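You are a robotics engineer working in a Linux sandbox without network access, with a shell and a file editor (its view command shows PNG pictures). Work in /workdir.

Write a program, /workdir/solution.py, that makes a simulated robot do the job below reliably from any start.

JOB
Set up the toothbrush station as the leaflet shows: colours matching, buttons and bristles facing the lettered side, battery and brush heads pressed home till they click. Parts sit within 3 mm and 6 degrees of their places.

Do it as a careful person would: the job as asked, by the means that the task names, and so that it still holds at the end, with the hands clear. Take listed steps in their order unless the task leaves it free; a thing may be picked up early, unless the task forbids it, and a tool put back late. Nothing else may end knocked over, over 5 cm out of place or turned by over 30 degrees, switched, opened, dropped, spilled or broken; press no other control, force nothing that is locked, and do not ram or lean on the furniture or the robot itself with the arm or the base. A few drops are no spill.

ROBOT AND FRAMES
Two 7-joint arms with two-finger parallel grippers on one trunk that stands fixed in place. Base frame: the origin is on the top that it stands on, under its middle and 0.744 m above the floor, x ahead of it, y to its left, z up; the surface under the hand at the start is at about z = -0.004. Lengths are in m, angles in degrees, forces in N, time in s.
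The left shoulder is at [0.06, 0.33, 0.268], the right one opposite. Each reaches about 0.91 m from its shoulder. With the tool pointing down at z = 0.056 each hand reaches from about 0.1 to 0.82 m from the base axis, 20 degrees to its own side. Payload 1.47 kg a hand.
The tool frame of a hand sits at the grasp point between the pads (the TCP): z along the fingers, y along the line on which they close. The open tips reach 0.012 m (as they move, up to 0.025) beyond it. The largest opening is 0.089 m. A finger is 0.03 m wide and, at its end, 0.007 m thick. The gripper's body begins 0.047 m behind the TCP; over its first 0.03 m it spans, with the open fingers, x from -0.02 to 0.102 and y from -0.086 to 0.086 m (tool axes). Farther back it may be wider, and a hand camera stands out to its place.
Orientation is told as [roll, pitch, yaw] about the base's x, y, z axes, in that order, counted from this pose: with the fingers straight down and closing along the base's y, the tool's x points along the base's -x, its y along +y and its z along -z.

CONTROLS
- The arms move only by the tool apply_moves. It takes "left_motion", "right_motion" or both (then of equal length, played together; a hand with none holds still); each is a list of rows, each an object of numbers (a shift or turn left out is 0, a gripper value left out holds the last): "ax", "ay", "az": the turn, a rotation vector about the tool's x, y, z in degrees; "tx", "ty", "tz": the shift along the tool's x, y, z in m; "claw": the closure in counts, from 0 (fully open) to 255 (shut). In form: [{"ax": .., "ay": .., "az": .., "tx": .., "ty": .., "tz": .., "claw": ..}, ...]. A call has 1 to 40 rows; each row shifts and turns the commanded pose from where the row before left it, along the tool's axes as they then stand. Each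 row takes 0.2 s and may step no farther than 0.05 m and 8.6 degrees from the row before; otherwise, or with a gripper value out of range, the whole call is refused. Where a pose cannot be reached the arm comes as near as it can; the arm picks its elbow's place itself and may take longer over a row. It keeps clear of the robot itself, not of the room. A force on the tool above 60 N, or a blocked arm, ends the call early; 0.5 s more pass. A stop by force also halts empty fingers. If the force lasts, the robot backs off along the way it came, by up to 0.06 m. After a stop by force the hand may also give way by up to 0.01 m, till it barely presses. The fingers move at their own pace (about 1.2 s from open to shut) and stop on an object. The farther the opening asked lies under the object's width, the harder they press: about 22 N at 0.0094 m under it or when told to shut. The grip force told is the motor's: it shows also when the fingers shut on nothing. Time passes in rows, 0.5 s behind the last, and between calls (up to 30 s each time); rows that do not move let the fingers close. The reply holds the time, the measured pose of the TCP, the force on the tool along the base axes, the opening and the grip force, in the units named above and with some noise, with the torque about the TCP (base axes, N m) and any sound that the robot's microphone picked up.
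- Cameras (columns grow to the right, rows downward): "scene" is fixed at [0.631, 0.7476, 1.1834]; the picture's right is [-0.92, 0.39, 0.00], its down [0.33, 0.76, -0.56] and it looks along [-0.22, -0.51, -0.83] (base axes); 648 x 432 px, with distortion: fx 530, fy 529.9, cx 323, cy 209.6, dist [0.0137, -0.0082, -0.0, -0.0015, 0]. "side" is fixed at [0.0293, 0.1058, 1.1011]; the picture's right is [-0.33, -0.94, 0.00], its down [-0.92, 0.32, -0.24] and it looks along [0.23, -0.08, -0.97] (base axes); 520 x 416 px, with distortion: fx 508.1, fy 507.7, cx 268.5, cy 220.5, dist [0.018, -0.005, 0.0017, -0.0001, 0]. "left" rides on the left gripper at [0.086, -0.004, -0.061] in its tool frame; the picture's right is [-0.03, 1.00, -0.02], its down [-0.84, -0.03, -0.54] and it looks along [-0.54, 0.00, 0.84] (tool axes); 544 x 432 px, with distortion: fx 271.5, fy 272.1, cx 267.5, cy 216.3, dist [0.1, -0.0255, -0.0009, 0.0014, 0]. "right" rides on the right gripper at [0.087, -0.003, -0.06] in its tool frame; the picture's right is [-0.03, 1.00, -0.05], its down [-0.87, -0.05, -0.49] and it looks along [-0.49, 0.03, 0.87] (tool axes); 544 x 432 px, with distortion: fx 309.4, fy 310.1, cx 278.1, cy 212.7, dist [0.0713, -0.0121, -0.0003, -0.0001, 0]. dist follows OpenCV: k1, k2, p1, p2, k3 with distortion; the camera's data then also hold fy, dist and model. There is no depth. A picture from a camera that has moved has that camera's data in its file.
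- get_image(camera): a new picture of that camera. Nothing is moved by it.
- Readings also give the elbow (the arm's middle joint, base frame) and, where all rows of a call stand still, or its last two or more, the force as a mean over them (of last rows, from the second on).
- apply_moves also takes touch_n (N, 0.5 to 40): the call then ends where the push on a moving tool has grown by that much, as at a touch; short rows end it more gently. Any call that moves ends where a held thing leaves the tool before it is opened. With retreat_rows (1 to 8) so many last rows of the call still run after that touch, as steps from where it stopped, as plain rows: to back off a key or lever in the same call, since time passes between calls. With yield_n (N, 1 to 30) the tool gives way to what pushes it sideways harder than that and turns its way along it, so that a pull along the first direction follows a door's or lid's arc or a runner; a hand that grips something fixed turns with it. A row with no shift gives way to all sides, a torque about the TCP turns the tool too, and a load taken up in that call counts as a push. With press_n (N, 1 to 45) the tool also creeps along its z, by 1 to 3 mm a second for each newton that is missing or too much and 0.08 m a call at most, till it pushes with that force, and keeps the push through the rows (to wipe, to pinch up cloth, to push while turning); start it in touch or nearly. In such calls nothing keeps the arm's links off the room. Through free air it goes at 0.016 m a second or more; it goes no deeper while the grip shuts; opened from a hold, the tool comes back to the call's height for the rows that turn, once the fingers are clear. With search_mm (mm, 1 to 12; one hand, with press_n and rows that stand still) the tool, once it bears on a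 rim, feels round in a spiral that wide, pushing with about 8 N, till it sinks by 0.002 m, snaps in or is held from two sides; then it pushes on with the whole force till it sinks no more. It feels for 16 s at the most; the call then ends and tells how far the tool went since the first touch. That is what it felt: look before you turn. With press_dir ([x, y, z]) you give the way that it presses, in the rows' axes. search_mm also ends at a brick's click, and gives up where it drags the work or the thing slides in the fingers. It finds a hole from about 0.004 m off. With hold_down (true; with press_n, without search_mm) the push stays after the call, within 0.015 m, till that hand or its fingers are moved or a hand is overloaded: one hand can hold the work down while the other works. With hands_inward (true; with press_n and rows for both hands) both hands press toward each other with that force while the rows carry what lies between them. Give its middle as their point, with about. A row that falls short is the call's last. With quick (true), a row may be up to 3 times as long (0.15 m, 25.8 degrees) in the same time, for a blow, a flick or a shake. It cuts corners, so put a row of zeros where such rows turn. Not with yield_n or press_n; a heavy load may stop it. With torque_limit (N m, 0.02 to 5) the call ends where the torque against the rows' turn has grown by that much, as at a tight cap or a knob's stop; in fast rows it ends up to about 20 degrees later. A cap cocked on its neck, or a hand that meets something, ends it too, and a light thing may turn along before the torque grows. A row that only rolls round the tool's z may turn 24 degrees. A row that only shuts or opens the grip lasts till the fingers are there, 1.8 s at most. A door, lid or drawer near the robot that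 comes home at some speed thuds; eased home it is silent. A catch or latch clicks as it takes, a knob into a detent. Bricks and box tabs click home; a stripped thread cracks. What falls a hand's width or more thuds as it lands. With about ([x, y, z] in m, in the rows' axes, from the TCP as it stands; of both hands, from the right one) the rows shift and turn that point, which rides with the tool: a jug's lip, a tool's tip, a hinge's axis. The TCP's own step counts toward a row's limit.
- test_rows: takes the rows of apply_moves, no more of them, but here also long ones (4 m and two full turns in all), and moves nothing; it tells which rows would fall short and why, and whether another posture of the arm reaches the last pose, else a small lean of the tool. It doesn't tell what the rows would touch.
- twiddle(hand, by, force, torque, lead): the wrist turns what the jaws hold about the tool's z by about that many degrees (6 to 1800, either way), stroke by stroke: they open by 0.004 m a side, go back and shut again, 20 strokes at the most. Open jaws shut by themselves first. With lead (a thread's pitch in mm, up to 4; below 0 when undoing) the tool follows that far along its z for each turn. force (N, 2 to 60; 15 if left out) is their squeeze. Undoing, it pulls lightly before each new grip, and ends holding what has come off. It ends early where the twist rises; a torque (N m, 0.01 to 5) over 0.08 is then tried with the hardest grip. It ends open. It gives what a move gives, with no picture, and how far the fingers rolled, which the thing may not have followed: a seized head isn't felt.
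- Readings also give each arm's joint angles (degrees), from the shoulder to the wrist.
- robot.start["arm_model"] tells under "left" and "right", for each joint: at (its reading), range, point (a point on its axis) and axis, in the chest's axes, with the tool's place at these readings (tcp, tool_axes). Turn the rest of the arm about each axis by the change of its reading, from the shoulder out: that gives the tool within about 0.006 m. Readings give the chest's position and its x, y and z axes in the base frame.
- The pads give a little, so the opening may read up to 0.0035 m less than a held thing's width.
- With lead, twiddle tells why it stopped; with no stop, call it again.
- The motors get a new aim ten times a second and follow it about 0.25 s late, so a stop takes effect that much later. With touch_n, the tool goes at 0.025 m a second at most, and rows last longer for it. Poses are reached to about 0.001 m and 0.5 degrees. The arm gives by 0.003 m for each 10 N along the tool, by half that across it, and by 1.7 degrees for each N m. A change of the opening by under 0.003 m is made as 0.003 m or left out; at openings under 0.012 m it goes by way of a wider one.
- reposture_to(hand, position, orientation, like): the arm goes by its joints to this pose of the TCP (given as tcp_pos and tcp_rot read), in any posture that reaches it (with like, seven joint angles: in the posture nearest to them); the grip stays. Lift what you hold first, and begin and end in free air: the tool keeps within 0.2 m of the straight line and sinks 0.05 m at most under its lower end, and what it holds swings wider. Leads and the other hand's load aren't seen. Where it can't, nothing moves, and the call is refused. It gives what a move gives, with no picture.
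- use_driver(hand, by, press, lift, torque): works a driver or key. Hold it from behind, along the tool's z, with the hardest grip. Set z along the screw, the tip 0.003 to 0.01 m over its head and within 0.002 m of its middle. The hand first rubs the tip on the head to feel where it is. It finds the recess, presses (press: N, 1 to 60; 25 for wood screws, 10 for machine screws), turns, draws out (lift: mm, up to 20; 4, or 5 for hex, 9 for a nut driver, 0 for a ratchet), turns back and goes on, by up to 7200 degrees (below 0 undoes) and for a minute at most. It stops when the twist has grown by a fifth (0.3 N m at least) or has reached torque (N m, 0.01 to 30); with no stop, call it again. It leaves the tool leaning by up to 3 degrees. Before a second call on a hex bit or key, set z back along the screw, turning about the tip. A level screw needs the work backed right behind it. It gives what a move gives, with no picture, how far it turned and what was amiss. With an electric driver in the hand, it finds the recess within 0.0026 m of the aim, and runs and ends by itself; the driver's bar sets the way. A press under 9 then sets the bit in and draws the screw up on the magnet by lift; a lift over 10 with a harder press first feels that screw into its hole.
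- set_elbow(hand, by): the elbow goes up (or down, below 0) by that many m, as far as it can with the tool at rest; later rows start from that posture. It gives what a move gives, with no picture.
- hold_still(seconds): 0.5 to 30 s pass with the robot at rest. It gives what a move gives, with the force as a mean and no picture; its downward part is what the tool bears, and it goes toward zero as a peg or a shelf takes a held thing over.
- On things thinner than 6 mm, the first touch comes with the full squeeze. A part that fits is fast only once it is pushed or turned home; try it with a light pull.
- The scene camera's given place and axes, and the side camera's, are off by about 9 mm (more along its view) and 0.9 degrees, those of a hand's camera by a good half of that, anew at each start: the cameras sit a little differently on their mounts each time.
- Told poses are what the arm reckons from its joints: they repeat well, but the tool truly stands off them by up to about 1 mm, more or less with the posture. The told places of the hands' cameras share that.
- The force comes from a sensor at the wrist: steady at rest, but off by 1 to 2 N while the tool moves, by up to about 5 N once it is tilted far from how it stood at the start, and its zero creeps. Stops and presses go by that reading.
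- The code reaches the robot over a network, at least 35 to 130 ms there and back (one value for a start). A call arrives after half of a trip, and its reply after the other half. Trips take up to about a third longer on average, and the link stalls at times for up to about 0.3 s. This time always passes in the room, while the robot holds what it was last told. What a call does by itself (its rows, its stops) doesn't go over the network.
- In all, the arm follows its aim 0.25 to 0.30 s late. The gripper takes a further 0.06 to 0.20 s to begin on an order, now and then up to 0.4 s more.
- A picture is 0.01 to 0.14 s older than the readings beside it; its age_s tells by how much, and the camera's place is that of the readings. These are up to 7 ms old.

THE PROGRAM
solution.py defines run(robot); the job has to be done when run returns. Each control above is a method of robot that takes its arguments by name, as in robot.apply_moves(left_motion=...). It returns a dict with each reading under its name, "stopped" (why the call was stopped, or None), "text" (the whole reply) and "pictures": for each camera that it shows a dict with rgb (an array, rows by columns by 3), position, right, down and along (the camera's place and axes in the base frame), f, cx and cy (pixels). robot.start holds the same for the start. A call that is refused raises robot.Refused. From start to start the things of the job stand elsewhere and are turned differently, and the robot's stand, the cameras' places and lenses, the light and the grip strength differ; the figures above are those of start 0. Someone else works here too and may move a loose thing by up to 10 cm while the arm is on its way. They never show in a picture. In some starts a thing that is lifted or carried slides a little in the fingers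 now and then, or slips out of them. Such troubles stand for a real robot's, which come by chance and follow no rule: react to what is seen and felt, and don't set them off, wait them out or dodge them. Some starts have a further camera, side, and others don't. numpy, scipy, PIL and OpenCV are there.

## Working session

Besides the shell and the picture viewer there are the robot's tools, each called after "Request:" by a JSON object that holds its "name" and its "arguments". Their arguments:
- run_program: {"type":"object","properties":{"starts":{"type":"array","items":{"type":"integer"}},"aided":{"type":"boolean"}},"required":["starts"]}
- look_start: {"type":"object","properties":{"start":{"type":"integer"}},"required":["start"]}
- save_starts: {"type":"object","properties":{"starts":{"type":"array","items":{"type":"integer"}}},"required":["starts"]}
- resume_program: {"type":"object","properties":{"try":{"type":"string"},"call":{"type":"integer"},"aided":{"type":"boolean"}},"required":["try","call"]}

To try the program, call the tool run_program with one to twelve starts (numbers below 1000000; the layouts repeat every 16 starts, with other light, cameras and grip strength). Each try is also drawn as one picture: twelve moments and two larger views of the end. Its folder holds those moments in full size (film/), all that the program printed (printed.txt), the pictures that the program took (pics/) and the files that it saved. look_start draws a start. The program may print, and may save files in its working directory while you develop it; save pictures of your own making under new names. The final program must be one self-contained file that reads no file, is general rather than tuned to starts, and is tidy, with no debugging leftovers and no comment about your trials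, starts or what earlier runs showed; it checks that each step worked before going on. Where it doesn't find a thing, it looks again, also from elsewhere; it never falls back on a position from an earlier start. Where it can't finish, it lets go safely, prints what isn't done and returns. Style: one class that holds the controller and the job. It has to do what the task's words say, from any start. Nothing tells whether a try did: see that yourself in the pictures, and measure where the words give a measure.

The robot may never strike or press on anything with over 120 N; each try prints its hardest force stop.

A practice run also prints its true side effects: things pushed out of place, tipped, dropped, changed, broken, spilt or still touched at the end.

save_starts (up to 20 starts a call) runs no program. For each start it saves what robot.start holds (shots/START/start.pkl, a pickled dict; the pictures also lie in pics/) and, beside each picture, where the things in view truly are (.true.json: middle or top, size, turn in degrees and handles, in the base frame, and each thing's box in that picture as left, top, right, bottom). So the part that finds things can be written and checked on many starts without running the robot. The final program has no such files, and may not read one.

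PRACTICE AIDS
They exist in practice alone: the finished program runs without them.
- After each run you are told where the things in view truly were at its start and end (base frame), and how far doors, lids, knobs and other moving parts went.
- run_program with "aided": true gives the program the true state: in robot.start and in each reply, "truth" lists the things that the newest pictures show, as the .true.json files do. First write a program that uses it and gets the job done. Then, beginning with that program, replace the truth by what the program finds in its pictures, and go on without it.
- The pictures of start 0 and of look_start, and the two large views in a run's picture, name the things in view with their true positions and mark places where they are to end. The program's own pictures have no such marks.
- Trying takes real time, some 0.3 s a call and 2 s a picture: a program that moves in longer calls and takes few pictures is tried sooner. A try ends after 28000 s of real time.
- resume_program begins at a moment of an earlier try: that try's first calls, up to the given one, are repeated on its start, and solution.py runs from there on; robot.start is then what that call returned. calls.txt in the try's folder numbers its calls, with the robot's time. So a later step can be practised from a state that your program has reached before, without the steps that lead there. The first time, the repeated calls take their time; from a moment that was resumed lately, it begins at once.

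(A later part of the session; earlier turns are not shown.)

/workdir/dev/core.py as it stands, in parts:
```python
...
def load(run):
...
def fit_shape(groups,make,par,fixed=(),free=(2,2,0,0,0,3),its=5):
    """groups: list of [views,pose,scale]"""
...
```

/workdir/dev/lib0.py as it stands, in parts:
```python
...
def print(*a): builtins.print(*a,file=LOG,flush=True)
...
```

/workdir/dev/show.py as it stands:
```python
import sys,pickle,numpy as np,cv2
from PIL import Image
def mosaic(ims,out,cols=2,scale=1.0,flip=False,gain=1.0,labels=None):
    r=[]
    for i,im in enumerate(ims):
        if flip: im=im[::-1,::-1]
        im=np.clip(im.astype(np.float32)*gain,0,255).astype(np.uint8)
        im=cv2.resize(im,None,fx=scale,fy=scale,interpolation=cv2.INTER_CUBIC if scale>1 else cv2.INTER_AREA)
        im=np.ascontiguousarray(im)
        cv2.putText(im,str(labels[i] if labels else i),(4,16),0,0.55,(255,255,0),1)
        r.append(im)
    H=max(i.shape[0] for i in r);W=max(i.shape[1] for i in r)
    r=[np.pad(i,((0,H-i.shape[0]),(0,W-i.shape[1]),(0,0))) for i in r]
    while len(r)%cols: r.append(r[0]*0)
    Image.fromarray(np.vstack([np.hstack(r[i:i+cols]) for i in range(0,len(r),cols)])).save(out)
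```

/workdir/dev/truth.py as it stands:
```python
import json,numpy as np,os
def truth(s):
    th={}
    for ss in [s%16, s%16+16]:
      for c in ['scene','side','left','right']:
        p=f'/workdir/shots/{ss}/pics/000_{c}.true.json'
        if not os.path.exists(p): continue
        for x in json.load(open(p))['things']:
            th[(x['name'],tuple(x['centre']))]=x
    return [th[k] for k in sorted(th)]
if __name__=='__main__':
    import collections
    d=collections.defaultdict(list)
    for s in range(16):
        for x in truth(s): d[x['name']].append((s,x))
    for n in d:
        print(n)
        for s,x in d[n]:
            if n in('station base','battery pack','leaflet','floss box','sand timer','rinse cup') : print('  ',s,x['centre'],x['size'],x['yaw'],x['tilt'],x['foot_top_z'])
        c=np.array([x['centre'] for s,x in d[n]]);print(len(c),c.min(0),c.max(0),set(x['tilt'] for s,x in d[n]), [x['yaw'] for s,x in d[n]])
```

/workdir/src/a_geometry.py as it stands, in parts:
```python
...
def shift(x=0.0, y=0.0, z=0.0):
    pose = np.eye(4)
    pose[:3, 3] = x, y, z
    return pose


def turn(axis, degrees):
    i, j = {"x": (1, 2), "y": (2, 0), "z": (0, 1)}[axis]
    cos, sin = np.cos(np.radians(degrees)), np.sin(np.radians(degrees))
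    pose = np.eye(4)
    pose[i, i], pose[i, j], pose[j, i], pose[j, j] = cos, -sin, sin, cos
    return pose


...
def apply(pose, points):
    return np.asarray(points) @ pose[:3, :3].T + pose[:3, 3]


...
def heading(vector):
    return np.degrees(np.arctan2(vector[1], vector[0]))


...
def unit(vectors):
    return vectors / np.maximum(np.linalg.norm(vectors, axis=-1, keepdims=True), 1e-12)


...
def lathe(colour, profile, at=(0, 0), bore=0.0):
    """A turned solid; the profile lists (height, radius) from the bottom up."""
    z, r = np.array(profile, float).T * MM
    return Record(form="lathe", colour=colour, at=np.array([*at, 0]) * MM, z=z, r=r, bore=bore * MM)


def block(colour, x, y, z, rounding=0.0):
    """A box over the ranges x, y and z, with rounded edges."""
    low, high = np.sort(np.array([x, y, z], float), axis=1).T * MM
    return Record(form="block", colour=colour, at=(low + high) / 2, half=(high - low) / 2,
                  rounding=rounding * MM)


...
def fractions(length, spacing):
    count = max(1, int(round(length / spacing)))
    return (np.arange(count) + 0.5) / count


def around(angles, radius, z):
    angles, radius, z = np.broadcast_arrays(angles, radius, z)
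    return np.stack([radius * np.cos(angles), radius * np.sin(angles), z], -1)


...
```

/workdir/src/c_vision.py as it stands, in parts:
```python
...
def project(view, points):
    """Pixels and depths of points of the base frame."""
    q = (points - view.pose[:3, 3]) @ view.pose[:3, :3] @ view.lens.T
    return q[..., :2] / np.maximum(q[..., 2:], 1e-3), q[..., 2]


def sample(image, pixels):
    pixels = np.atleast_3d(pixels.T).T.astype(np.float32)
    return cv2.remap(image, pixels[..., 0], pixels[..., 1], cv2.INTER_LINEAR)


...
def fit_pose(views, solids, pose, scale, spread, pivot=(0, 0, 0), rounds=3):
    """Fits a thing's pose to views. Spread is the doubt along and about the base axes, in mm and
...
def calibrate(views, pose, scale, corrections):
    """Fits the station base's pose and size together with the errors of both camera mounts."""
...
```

View /workdir/viz/a.png

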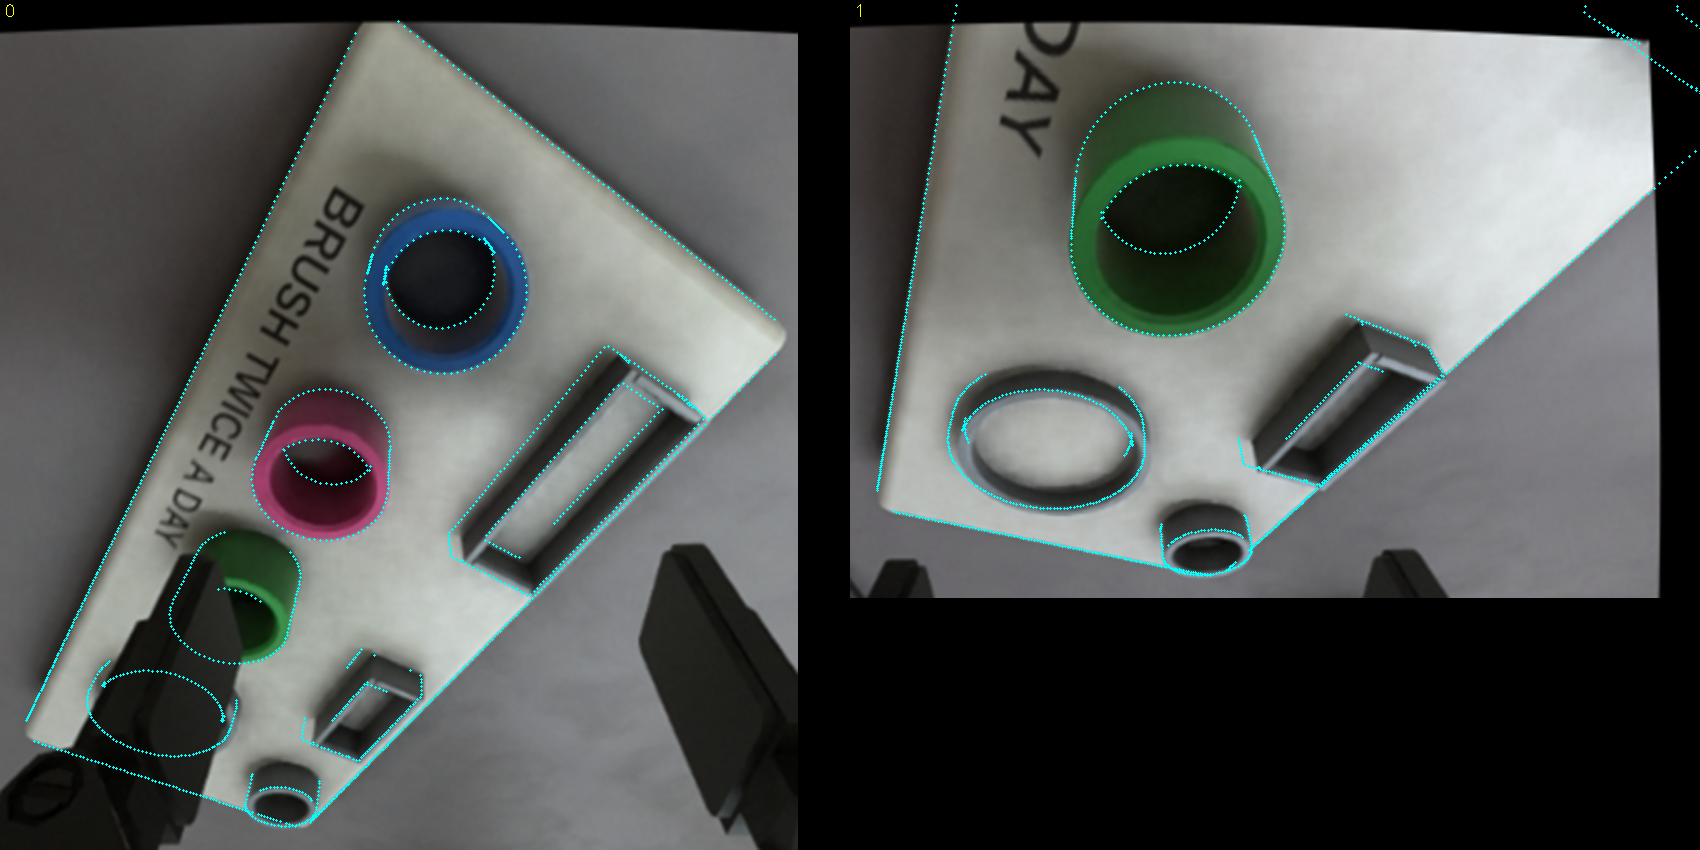

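```bash
cd /workdir; cat > src/b_models.py <<'E'
HUES = {"pink": (338, 14, 0.4), "blue": (213, 16, 0.45), "green": (122, 24, 0.45),
        "teal": (170, 14, 0.45), "yellow": (48, 9, 0.7), "orange": (28, 9, 0.62), "red": (2, 10, 0.5)}
SOCKETS = {"blue": (-110, -25), "pink": (-50, -25), "green": (10, -25)}
BASE = [block("light", (-150, 150), (-70, 70), (0, 22), 5),
        *(lathe(colour, [(22, 18.3), (46, 18.3)], at, 14.3) for colour, at in SOCKETS.items())]
E
cat > dev/t1.py <<'E'
from core import *
import warnings;warnings.simplefilter('ignore')
vs=load('006_start0')
bs=[v for v in vs if v.tag=='base']
for v in bs: v.clear=v.frame*(1-cv2.dilate(cv2.morphologyEx((v.image.max(2)<45).astype(np.uint8),cv2.MORPH_OPEN,np.ones((25,25))),np.ones((11,11))))
pose=shift(0.304,0.105,-0.004)@turn('z',156)
c=calibrate(bs,pose,0.94,{h:np.eye(4) for h in SIDES})
c=calibrate(bs,c.pose,c.scale,c.corrections)
print(c.pose[:3,3],heading(c.pose[:,0]),c.scale,c.quality)
for h in SIDES: print(c.corrections[h][:3,3]*1e3,Rotation.from_matrix(c.corrections[h][:3,:3]).as_rotvec(degrees=True))
pickle.dump(c.corrections,open('/workdir/dev/cor0.pkl','wb'))
for v in bs: v.pose=v.told@c.corrections[v.hand];v.b=fit_pose([v],BASE,c.pose,c.scale,(1,1,1,0.2,0.2,0.5)).pose
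ims=[];lab=[]
def stack(cx,cy,z,R,res):
    X,Y=np.meshgrid(np.arange(-R,R+1e-6,res),np.arange(R*.7,-R*.7,-res))
    st=[]
    for v in bs:
        px,d=project(v,apply(v.b,np.stack([X+cx,Y+cy,X*0+z],-1)*MM*c.scale));im=sample(v.image,px);im[sample(v.clear,px)==0]=np.nan;st.append(im/np.nanpercentile(im,90)*200)
    return np.nan_to_num(np.nanmean(st,0)),X,Y
for cx,cy,z0 in ((-80,42,36),(45,42,34),(115,42,34),(88,-25,28)):
    for z in (z0-2,z0,z0+2):
        im,X,Y=stack(cx,cy,z,42,0.15)
        g=(abs(X-np.round(X/5)*5)<0.16)&(abs(Y-np.round(Y/5)*5)<0.16);im[g]=(255,0,0);im[(abs(X)<0.08)|(abs(Y)<0.08)]=(255,255,0)
        ims.append(im);lab.append((cx,cy,z))
mosaic(ims,'/workdir/viz/a.png',3,0.9,False,1.2,lab)
E
python3 dev/t1.py
```

```text
[ 0.3041  0.1044 -0.0042] 156.0844483299997 0.936883871748047 0.7820793441417887
[ -1.4098   2.5683 -13.5368] [ 0.4172 -0.6837 -0.5116]
[-0.166  -1.439   8.1225] [-0.2783  0.0286 -0.1328]
```

View /workdir/viz/a.png

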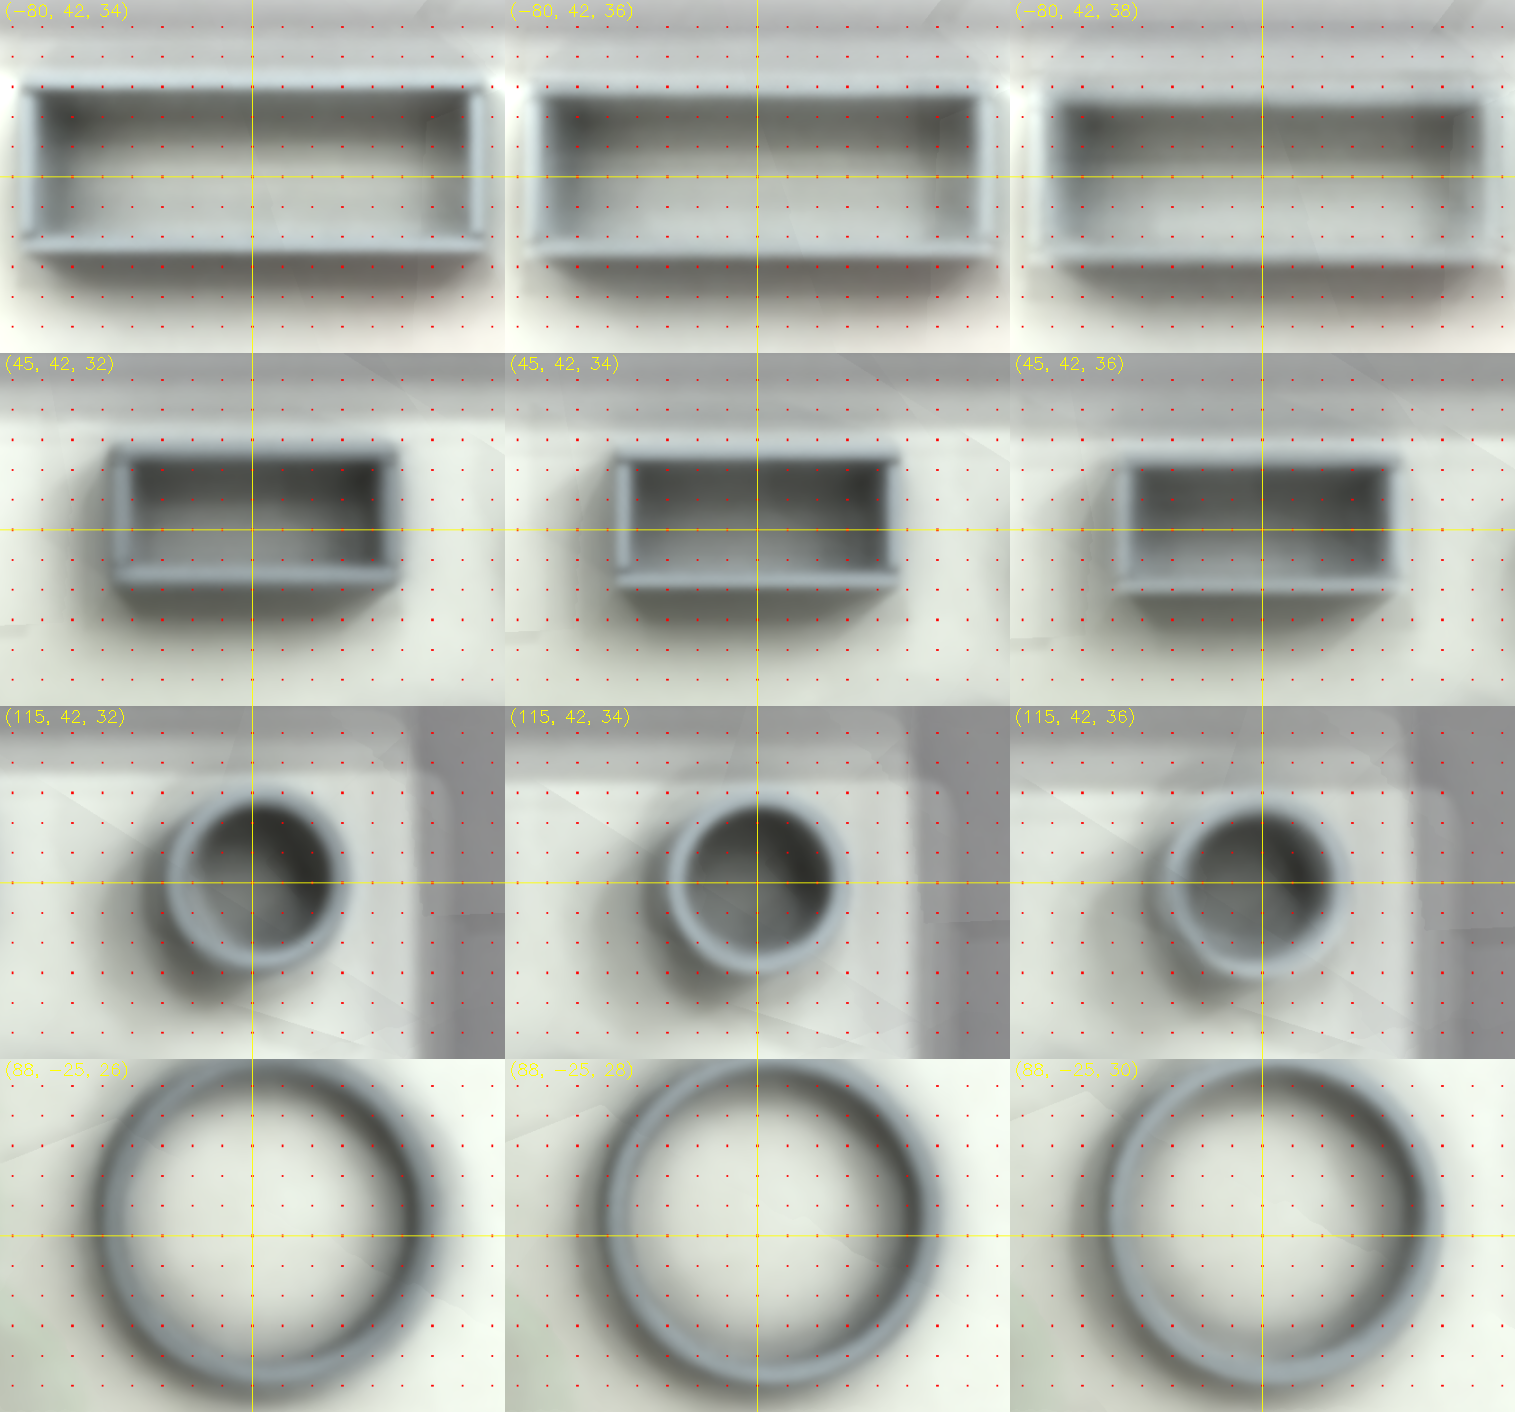

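```bash
cd /workdir; cat > dev/t2.py <<'E'
from core import *
import core
def darkmask(v): v.clear=v.frame*(1-cv2.dilate(cv2.morphologyEx((v.image.max(2)<45).astype(np.uint8),cv2.MORPH_OPEN,np.ones((25,25))),np.ones((11,11))))
def crease(solid,eye,spacing):
    for sgn,(a,b) in ((-1,solid.inner),(1,(solid.inner[0]+solid.w,solid.inner[1]+solid.w))):
        if solid.round:
            an=2*np.pi*fractions(2*np.pi*a,spacing);P=around(an,a,0);N=around(an,sgn,0)
        else:
            u=2*fractions(2*a,spacing)-1;w=2*fractions(2*b,spacing)-1
            P=np.vstack([np.c_[u*a,u*0+s*b,u*0] for s in(-1,1)]+[np.c_[w*0+s*a,w*b,w*0] for s in(-1,1)])
            N=sgn*np.vstack([np.c_[u*0,u*0+s,u*0] for s in(-1,1)]+[np.c_[w*0+s,w*0,w*0] for s in(-1,1)])
        d=unit(eye-P);f=np.sum(N*d,1,keepdims=True);k=f[:,0]>0.25
        yield P[k],unit(N*d[:,2:]-UP*f)[k]
CONTOURS['crease']=crease
d0=core.distance
core.distance=lambda s,p: np.ones(p.shape[:-1]) if s.form=='crease' else d0(s,p)
def cr(x,y,z,a,b,w,r): return Record(form='crease',colour='light',at=np.array([x,y,z])*MM,inner=(a*MM,b*MM),w=w*MM,round=r)
def make(p): return [cr(p.cx,p.cy,p.ch,p.cb,p.cb,p.cw,1),cr(p.tx,p.ty,p.th,p.tb,p.tb,p.tw,1),cr(p.bx,p.by,p.bh,p.ba,p.bb,p.bw,0),cr(p.fx,p.fy,p.fh,p.fa,p.fb,p.fw,0)]
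for run in ['006_start0','005_start3','005_start6','005_start8','005_start12','005_start13']:
    s=int(run.split('start')[1]);t=[x for x in truth(s) if x['name']=='station base'][0]
    bs=[v for v in load(run) if v.tag in('base','survey')]
    for v in bs: darkmask(v)
    c=calibrate(bs,shift(*t['centre'][:2],t['foot_top_z'][0])@turn('z',t['yaw']),0.96,{h:np.eye(4) for h in SIDES})
    c=calibrate(bs,c.pose,c.scale,c.corrections)
    print(run,c.pose[:3,3],t['centre'][:2],t['foot_top_z'][0],round(c.scale*300,1),t['size'][0],round(c.quality,2),[(c.corrections[h][:3,3]*1e3).round(1) for h in SIDES])
    G=[]
    for v in bs:
        v.pose=v.told@c.corrections[v.hand]
        if v.tag=='base': G.append([[v],fit_pose([v],BASE,c.pose,c.scale,(1,1,1,0,0,0.5)).pose,c.scale])
    fit_shape(G,make,dict(cx=90,cy=-22,ch=28,cb=25,cw=3,tx=115,ty=42.5,th=34,tb=12.5,tw=3,bx=-80,by=44.5,bh=34,ba=36,bb=12,bw=3,fx=45,fy=44.5,fh=34,fa=21,fb=9,fw=3),free=(0,0,0,0,0,0),its=4)
E
python3 dev/t2.py
```

```text
006_start0 [ 0.3041  0.1044 -0.0042] [0.304, 0.105] -0.004 281.1 0.282 0.78 [array([ -1.4,   2.6, -13.5]), array([-0.2, -1.5,  8.1])]
{'cx': 90.43, 'cy': -21.46, 'ch': 29.16, 'cb': 24.74, 'cw': 2.73, 'tx': 115.42, 'ty': 42.52, 'th': 33.88, 'tb': 12.11, 'tw': 3.32, 'bx': -80.31, 'by': 44.5, 'bh': 34.93, 'ba': 35.85, 'bb': 11.54, 'bw': 3.8, 'fx': 45.67, 'fy': 44.64, 'fh': 34.76, 'fa': 20.69, 'fb': 8.58, 'fw': 3.94} q 0.864
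005_start3 [ 0.3291  0.1196 -0.0043] [0.329, 0.119] -0.004 284.4 0.286 0.8 [array([-1.5,  1.7, -4.4]), array([-1.2,  3.7,  5.7])]
{'cx': 90.55, 'cy': -21.87, 'ch': 29.52, 'cb': 24.65, 'cw': 2.92, 'tx': 115.4, 'ty': 42.06, 'th': 33.85, 'tb': 12.27, 'tw': 3.19, 'bx': -79.54, 'by': 44.13, 'bh': 33.93, 'ba': 36.26, 'bb': 12.56, 'bw': 2.13, 'fx': 45.67, 'fy': 44.24, 'fh': 34.44, 'fa': 21.3, 'fb': 9.18, 'fw': 3.04} q 0.922
005_start6 [ 0.2606  0.0509 -0.0064] [0.26, 0.051] -0.007 282.3 0.284 0.8 [array([-3.8, -0.1,  2.3]), array([-0.9, -0.4, -9.2])]
{'cx': 90.51, 'cy': -22.21, 'ch': 28.92, 'cb': 24.86, 'cw': 2.81, 'tx': 115.44, 'ty': 42.09, 'th': 33.53, 'tb': 12.09, 'tw': 3.43, 'bx': -80.14, 'by': 44.19, 'bh': 34.68, 'ba': 36.06, 'bb': 11.77, 'bw': 3.3, 'fx': 45.55, 'fy': 44.02, 'fh': 33.92, 'fa': 21.19, 'fb': 9.05, 'fw': 3.19} q 0.888
005_start8 [ 0.1953  0.0733 -0.001 ] [0.195, 0.073] -0.001 290.6 0.292 0.8 [array([-3.9, -3.9, -2.3]), array([-6.9, -5.3,  4.9])]
{'cx': 90.35, 'cy': -22.08, 'ch': 28.98, 'cb': 24.82, 'cw': 2.64, 'tx': 115.46, 'ty': 42.26, 'th': 33.52, 'tb': 12.17, 'tw': 3.4, 'bx': -80.53, 'by': 44.18, 'bh': 33.34, 'ba': 36.48, 'bb': 12.25, 'bw': 2.4, 'fx': 45.41, 'fy': 43.68, 'fh': 34.19, 'fa': 21.79, 'fb': 9.84, 'fw': 2.39} q 0.91
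005_start12 [ 0.1984 -0.0384  0.0022] [0.198, -0.037] -0.001 298.8 0.3 0.64 [array([4. , 2.4, 4. ]), array([ -3.7,  -1.2, -11.3])]
{'cx': 90.23, 'cy': -22.07, 'ch': 28.87, 'cb': 24.68, 'cw': 2.96, 'tx': 115.42, 'ty': 42.2, 'th': 33.22, 'tb': 12.15, 'tw': 3.38, 'bx': -80.79, 'by': 44.63, 'bh': 33.38, 'ba': 36.25, 'bb': 12.02, 'bw': 3.15, 'fx': 45.1, 'fy': 44.02, 'fh': 33.98, 'fa': 21.42, 'fb': 9.63, 'fw': 2.61} q 0.933
005_start13 [ 0.1939 -0.0202 -0.0084] [0.194, -0.02] -0.009 279.0 0.281 0.83 [array([-4.7,  1.4, 18.3]), array([ -2.4,  -1.6, -10.8])]
{'cx': 90.53, 'cy': -22.14, 'ch': 29.19, 'cb': 24.81, 'cw': 2.98, 'tx': 115.58, 'ty': 42.17, 'th': 33.59, 'tb': 12.12, 'tw': 3.54, 'bx': -79.74, 'by': 44.19, 'bh': 34.19, 'ba': 35.84, 'bb': 12.02, 'bw': 2.87, 'fx': 45.54, 'fy': 44.16, 'fh': 34.13, 'fa': 21.18, 'fb': 8.99, 'fw': 3.2} q 0.9
```

```bash
cd /workdir && ls . src dev runs viz | head -100 && cat src/a_geometry.py src/b_models.py
```

```text
.:
dev
pics
runs
shots
solution.py
src
start0
viz

dev:
cor0.pkl
core.py
leaf.py
lib0.py
mosaic.py
show.py
t1.py
t2.py
truth.py

runs:
002_start1
003_start0
004_start0
005_start0
005_start12
005_start13
005_start3
005_start6
005_start8
006_start0

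src:
a_geometry.py
b_models.py
c_vision.py

viz:
a.png
b.png
c.png
m_scene0.png
m_scene1.png
m_scene2.png
m_side0.png
m_side1.png
m_side2.png
"""Sets up the toothbrush station in the leaflet's order.

Everything is located by fitting the outlines of simple solids to the pictures of the hand
cameras, whose mounts are first calibrated on the station base. Poses are 4 x 4 matrices in the
robot's base frame, in metres. A thing's own frame has its origin in the middle of its foot,
z up and its front (lettering, button, bristles) toward -y.
"""
import itertools
from types import SimpleNamespace as Record

import cv2
import numpy as np
from scipy import ndimage
from scipy.spatial.transform import Rotation

MM = 0.001
UP = np.array([0.0, 0.0, 1.0])
SIDES = {"left": 1, "right": -1}


# ---------------------------------------------------------------- poses

def shift(x=0.0, y=0.0, z=0.0):
    pose = np.eye(4)
    pose[:3, 3] = x, y, z
    return pose


def turn(axis, degrees):
    i, j = {"x": (1, 2), "y": (2, 0), "z": (0, 1)}[axis]
    cos, sin = np.cos(np.radians(degrees)), np.sin(np.radians(degrees))
    pose = np.eye(4)
    pose[i, i], pose[i, j], pose[j, i], pose[j, j] = cos, -sin, sin, cos
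    return pose


def twist(step):
    """The pose made of a shift step[:3] and a rotation vector step[3:6]."""
    pose = shift(*step[:3])
    pose[:3, :3] = Rotation.from_rotvec(step[3:6]).as_matrix()
    return pose


def inverse(pose):
    return np.linalg.inv(pose)


def apply(pose, points):
    return np.asarray(points) @ pose[:3, :3].T + pose[:3, 3]


def placed(pose, position):
    pose = pose.copy()
    pose[:3, 3] = position
    return pose


def at_height(pose, z):
    return placed(pose, [pose[0, 3], pose[1, 3], z])


def wrap(degrees):
    return (degrees + 180.0) % 360.0 - 180.0


def heading(vector):
    return np.degrees(np.arctan2(vector[1], vector[0]))


def lean(pose):
    return np.degrees(np.arccos(np.clip(pose[2, 2], -1, 1)))


def unit(vectors):
    return vectors / np.maximum(np.linalg.norm(vectors, axis=-1, keepdims=True), 1e-12)


def tool_pose(position, yaw, pitch=0.0):
    """Fingers down, the camera looking toward yaw; a positive pitch raises the camera."""
    return shift(*position) @ turn("z", yaw) @ turn("y", pitch + 180)


# ---------------------------------------------------------------- solids (given in mm)

def lathe(colour, profile, at=(0, 0), bore=0.0):
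    """A turned solid; the profile lists (height, radius) from the bottom up."""
    z, r = np.array(profile, float).T * MM
    return Record(form="lathe", colour=colour, at=np.array([*at, 0]) * MM, z=z, r=r, bore=bore * MM)


def block(colour, x, y, z, rounding=0.0):
    """A box over the ranges x, y and z, with rounded edges."""
    low, high = np.sort(np.array([x, y, z], float), axis=1).T * MM
    return Record(form="block", colour=colour, at=(low + high) / 2, half=(high - low) / 2,
                  rounding=rounding * MM)


def panel(colour, radius, half_angle, z):
    """A patch on the front of a cylinder, left out of the cylinder's colour."""
    return Record(form="panel", colour=colour, at=np.zeros(3), r=radius * MM,
                  angle=np.radians(half_angle), z=np.array(z) * MM)


def pocket(at, half_x, half_y, wall, z):
    """Four grey walls round a rectangular opening."""
    x, y = at
    long = (x - half_x - wall, x + half_x + wall)
    short = (y - half_y, y + half_y)
    return ([block("dark", long, (y + s * half_y, y + s * (half_y + wall)), z) for s in (-1, 1)]
            + [block("dark", (x + s * half_x, x + s * (half_x + wall)), short, z) for s in (-1, 1)])


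def distance(solid, points):
    """How far points lie outside a solid (below zero inside)."""
    p = points - solid.at
    if solid.form == "block":
        q = np.abs(p) - solid.half + solid.rounding
        x, y, z = q[..., 0], q[..., 1], q[..., 2]
        outside = np.sqrt(np.maximum(x, 0) ** 2 + np.maximum(y, 0) ** 2 + np.maximum(z, 0) ** 2)
        return outside + np.minimum(np.maximum(np.maximum(x, y), z), 0) - solid.rounding
    if solid.form == "panel":
        return np.ones(p.shape[:-1])
    rho, z = np.hypot(p[..., 0], p[..., 1]), p[..., 2]
    radial = rho - np.interp(z, solid.z, solid.r)
    if solid.bore:
        radial = np.maximum(radial, solid.bore - rho)
    return np.maximum(radial, np.maximum(solid.z[0] - z, z - solid.z[-1]))


def fractions(length, spacing):
    count = max(1, int(round(length / spacing)))
    return (np.arange(count) + 0.5) / count


def around(angles, radius, z):
    angles, radius, z = np.broadcast_arrays(angles, radius, z)
    return np.stack([radius * np.cos(angles), radius * np.sin(angles), z], -1)


def grazing(points, first, second, eye):
    """The points of an edge between two faces where only one is seen, and the outward normals."""
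    a = np.sum(first * (eye - points), -1, keepdims=True)
    b = np.sum(second * (eye - points), -1, keepdims=True)
    keep = (a * b < 0)[:, 0]
    return points[keep], unit(np.abs(b) * first + np.abs(a) * second)[keep]


def lathe_contours(solid, eye, spacing):
    corners = np.array([(solid.bore, solid.z[0]), *zip(solid.r, solid.z), (solid.bore, solid.z[-1])])
    sides = np.roll(corners, -1, 0) - corners
    normals = unit(np.stack([sides[:, 1], -sides[:, 0]], 1))
    reach, bearing = np.hypot(eye[0], eye[1]), np.arctan2(eye[1], eye[0])
    for i, (r, z) in enumerate(corners):
        if r == 0:
            continue
        angles = 2 * np.pi * fractions(2 * np.pi * r, spacing)
        yield grazing(around(angles, r, z), around(angles, *normals[i - 1]),
                      around(angles, *normals[i]), eye)
        out, up = normals[i]
        level = out * r - up * (eye[2] - z)
        if abs(level) < abs(out) * reach:
            along = corners[i] + np.outer(fractions(np.hypot(*sides[i]), spacing), sides[i])
            for sign in (-1, 1):
                angles = np.full(len(along), bearing + sign * np.arccos(level / (out * reach)))
                yield around(angles, *along.T), around(angles, out, up)


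def block_contours(solid, eye, spacing):
    half, axes = solid.half - solid.rounding, np.eye(3)
    for k, a, b in itertools.product(range(3), (-1, 1), (-1, 1)):
        first, second = a * axes[k - 1], b * axes[k - 2]
        along = np.outer(2 * fractions(2 * half[k], spacing) - 1, axes[k])
        points, normals = grazing((along + first + second) * half, first, second, eye)
        yield points + solid.rounding * normals, normals


def panel_contours(solid, eye, spacing):
    height = solid.z[1] - solid.z[0]
    z = solid.z[0] + height * fractions(height, spacing)
    for sign in (-1, 1):
        angles = np.full(len(z), sign * solid.angle - np.pi / 2)
        points = around(angles, solid.r, z)
        seen = np.sum(around(angles, 1, 0) * unit((eye - points) * [1, 1, 0]), 1) > 0.4
        yield points[seen], around(angles - sign * np.pi / 2, 1, 0)[seen]


CONTOURS = {"lathe": lathe_contours, "block": block_contours, "panel": panel_contours}


def outline(solids, eye, spacing):
    """Points, outward normals and colours of the colour borders that show from the eye."""
    pieces = [(p + s.at, n, np.full(len(p), i)) for i, s in enumerate(solids)
              for p, n in CONTOURS[s.form](s, eye - s.at, spacing)]
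    points, normals, owners = (np.concatenate(column) for column in zip(*pieces))
    colours = np.array([s.colour for s in solids])[owners]
    is_panel = np.array([s.form == "panel" for s in solids])[owners]
    steps = np.r_[0.5, 1.5:15:1.5, 15:48:3] * MM
    start = (points + 0.7 * MM * normals)[:, None]
    ray = unit(eye - points)[:, None] * steps[:, None]
    keep = np.ones(len(points), bool)
    for solid in solids:
        keep &= distance(solid, start + ray).min(1) > 0
        alike = keep & (colours == solid.colour) & ~is_panel
        keep[alike] = distance(solid, start[alike] - ray[alike]).min(1, initial=1) > 0
    return points[keep], normals[keep], colours[keep], is_panel[keep]


def skin(solids, spacing):
    """Points spread over the faces of solids."""
    clouds = []
    for solid in solids:
        if solid.form == "block":
            axes = [np.linspace(-1, 1, int(2 * h / spacing) + 2) for h in solid.half]
            grid = np.stack(np.meshgrid(*axes), -1).reshape(-1, 3)
            clouds.append(solid.at + solid.half * grid[np.abs(grid).max(1) == 1])
        elif solid.form == "lathe":
            heights = np.linspace(solid.z[0], solid.z[-1], int(np.ptp(solid.z) / spacing) + 2)
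            rings = [(np.interp(z, solid.z, solid.r), z) for z in heights]
            rings += [(r, solid.z[-1]) for r in np.arange(solid.bore, solid.r[-1], spacing)]
            for r, z in rings:
                angles = 2 * np.pi * fractions(2 * np.pi * r + 4 * spacing, spacing)
                clouds.append(solid.at + around(angles, r, z))
    return np.concatenate(clouds)


HUES = {"pink": (338, 14, 0.4), "blue": (213, 16, 0.45), "green": (122, 24, 0.45),
        "teal": (170, 14, 0.45), "yellow": (48, 9, 0.7), "orange": (28, 9, 0.62), "red": (2, 10, 0.5)}
SOCKETS = {"blue": (-110, -25), "pink": (-50, -25), "green": (10, -25)}
BASE = [block("light", (-150, 150), (-70, 70), (0, 22), 5),
        *(lathe(colour, [(22, 18.3), (46, 18.3)], at, 14.3) for colour, at in SOCKETS.items())]
```

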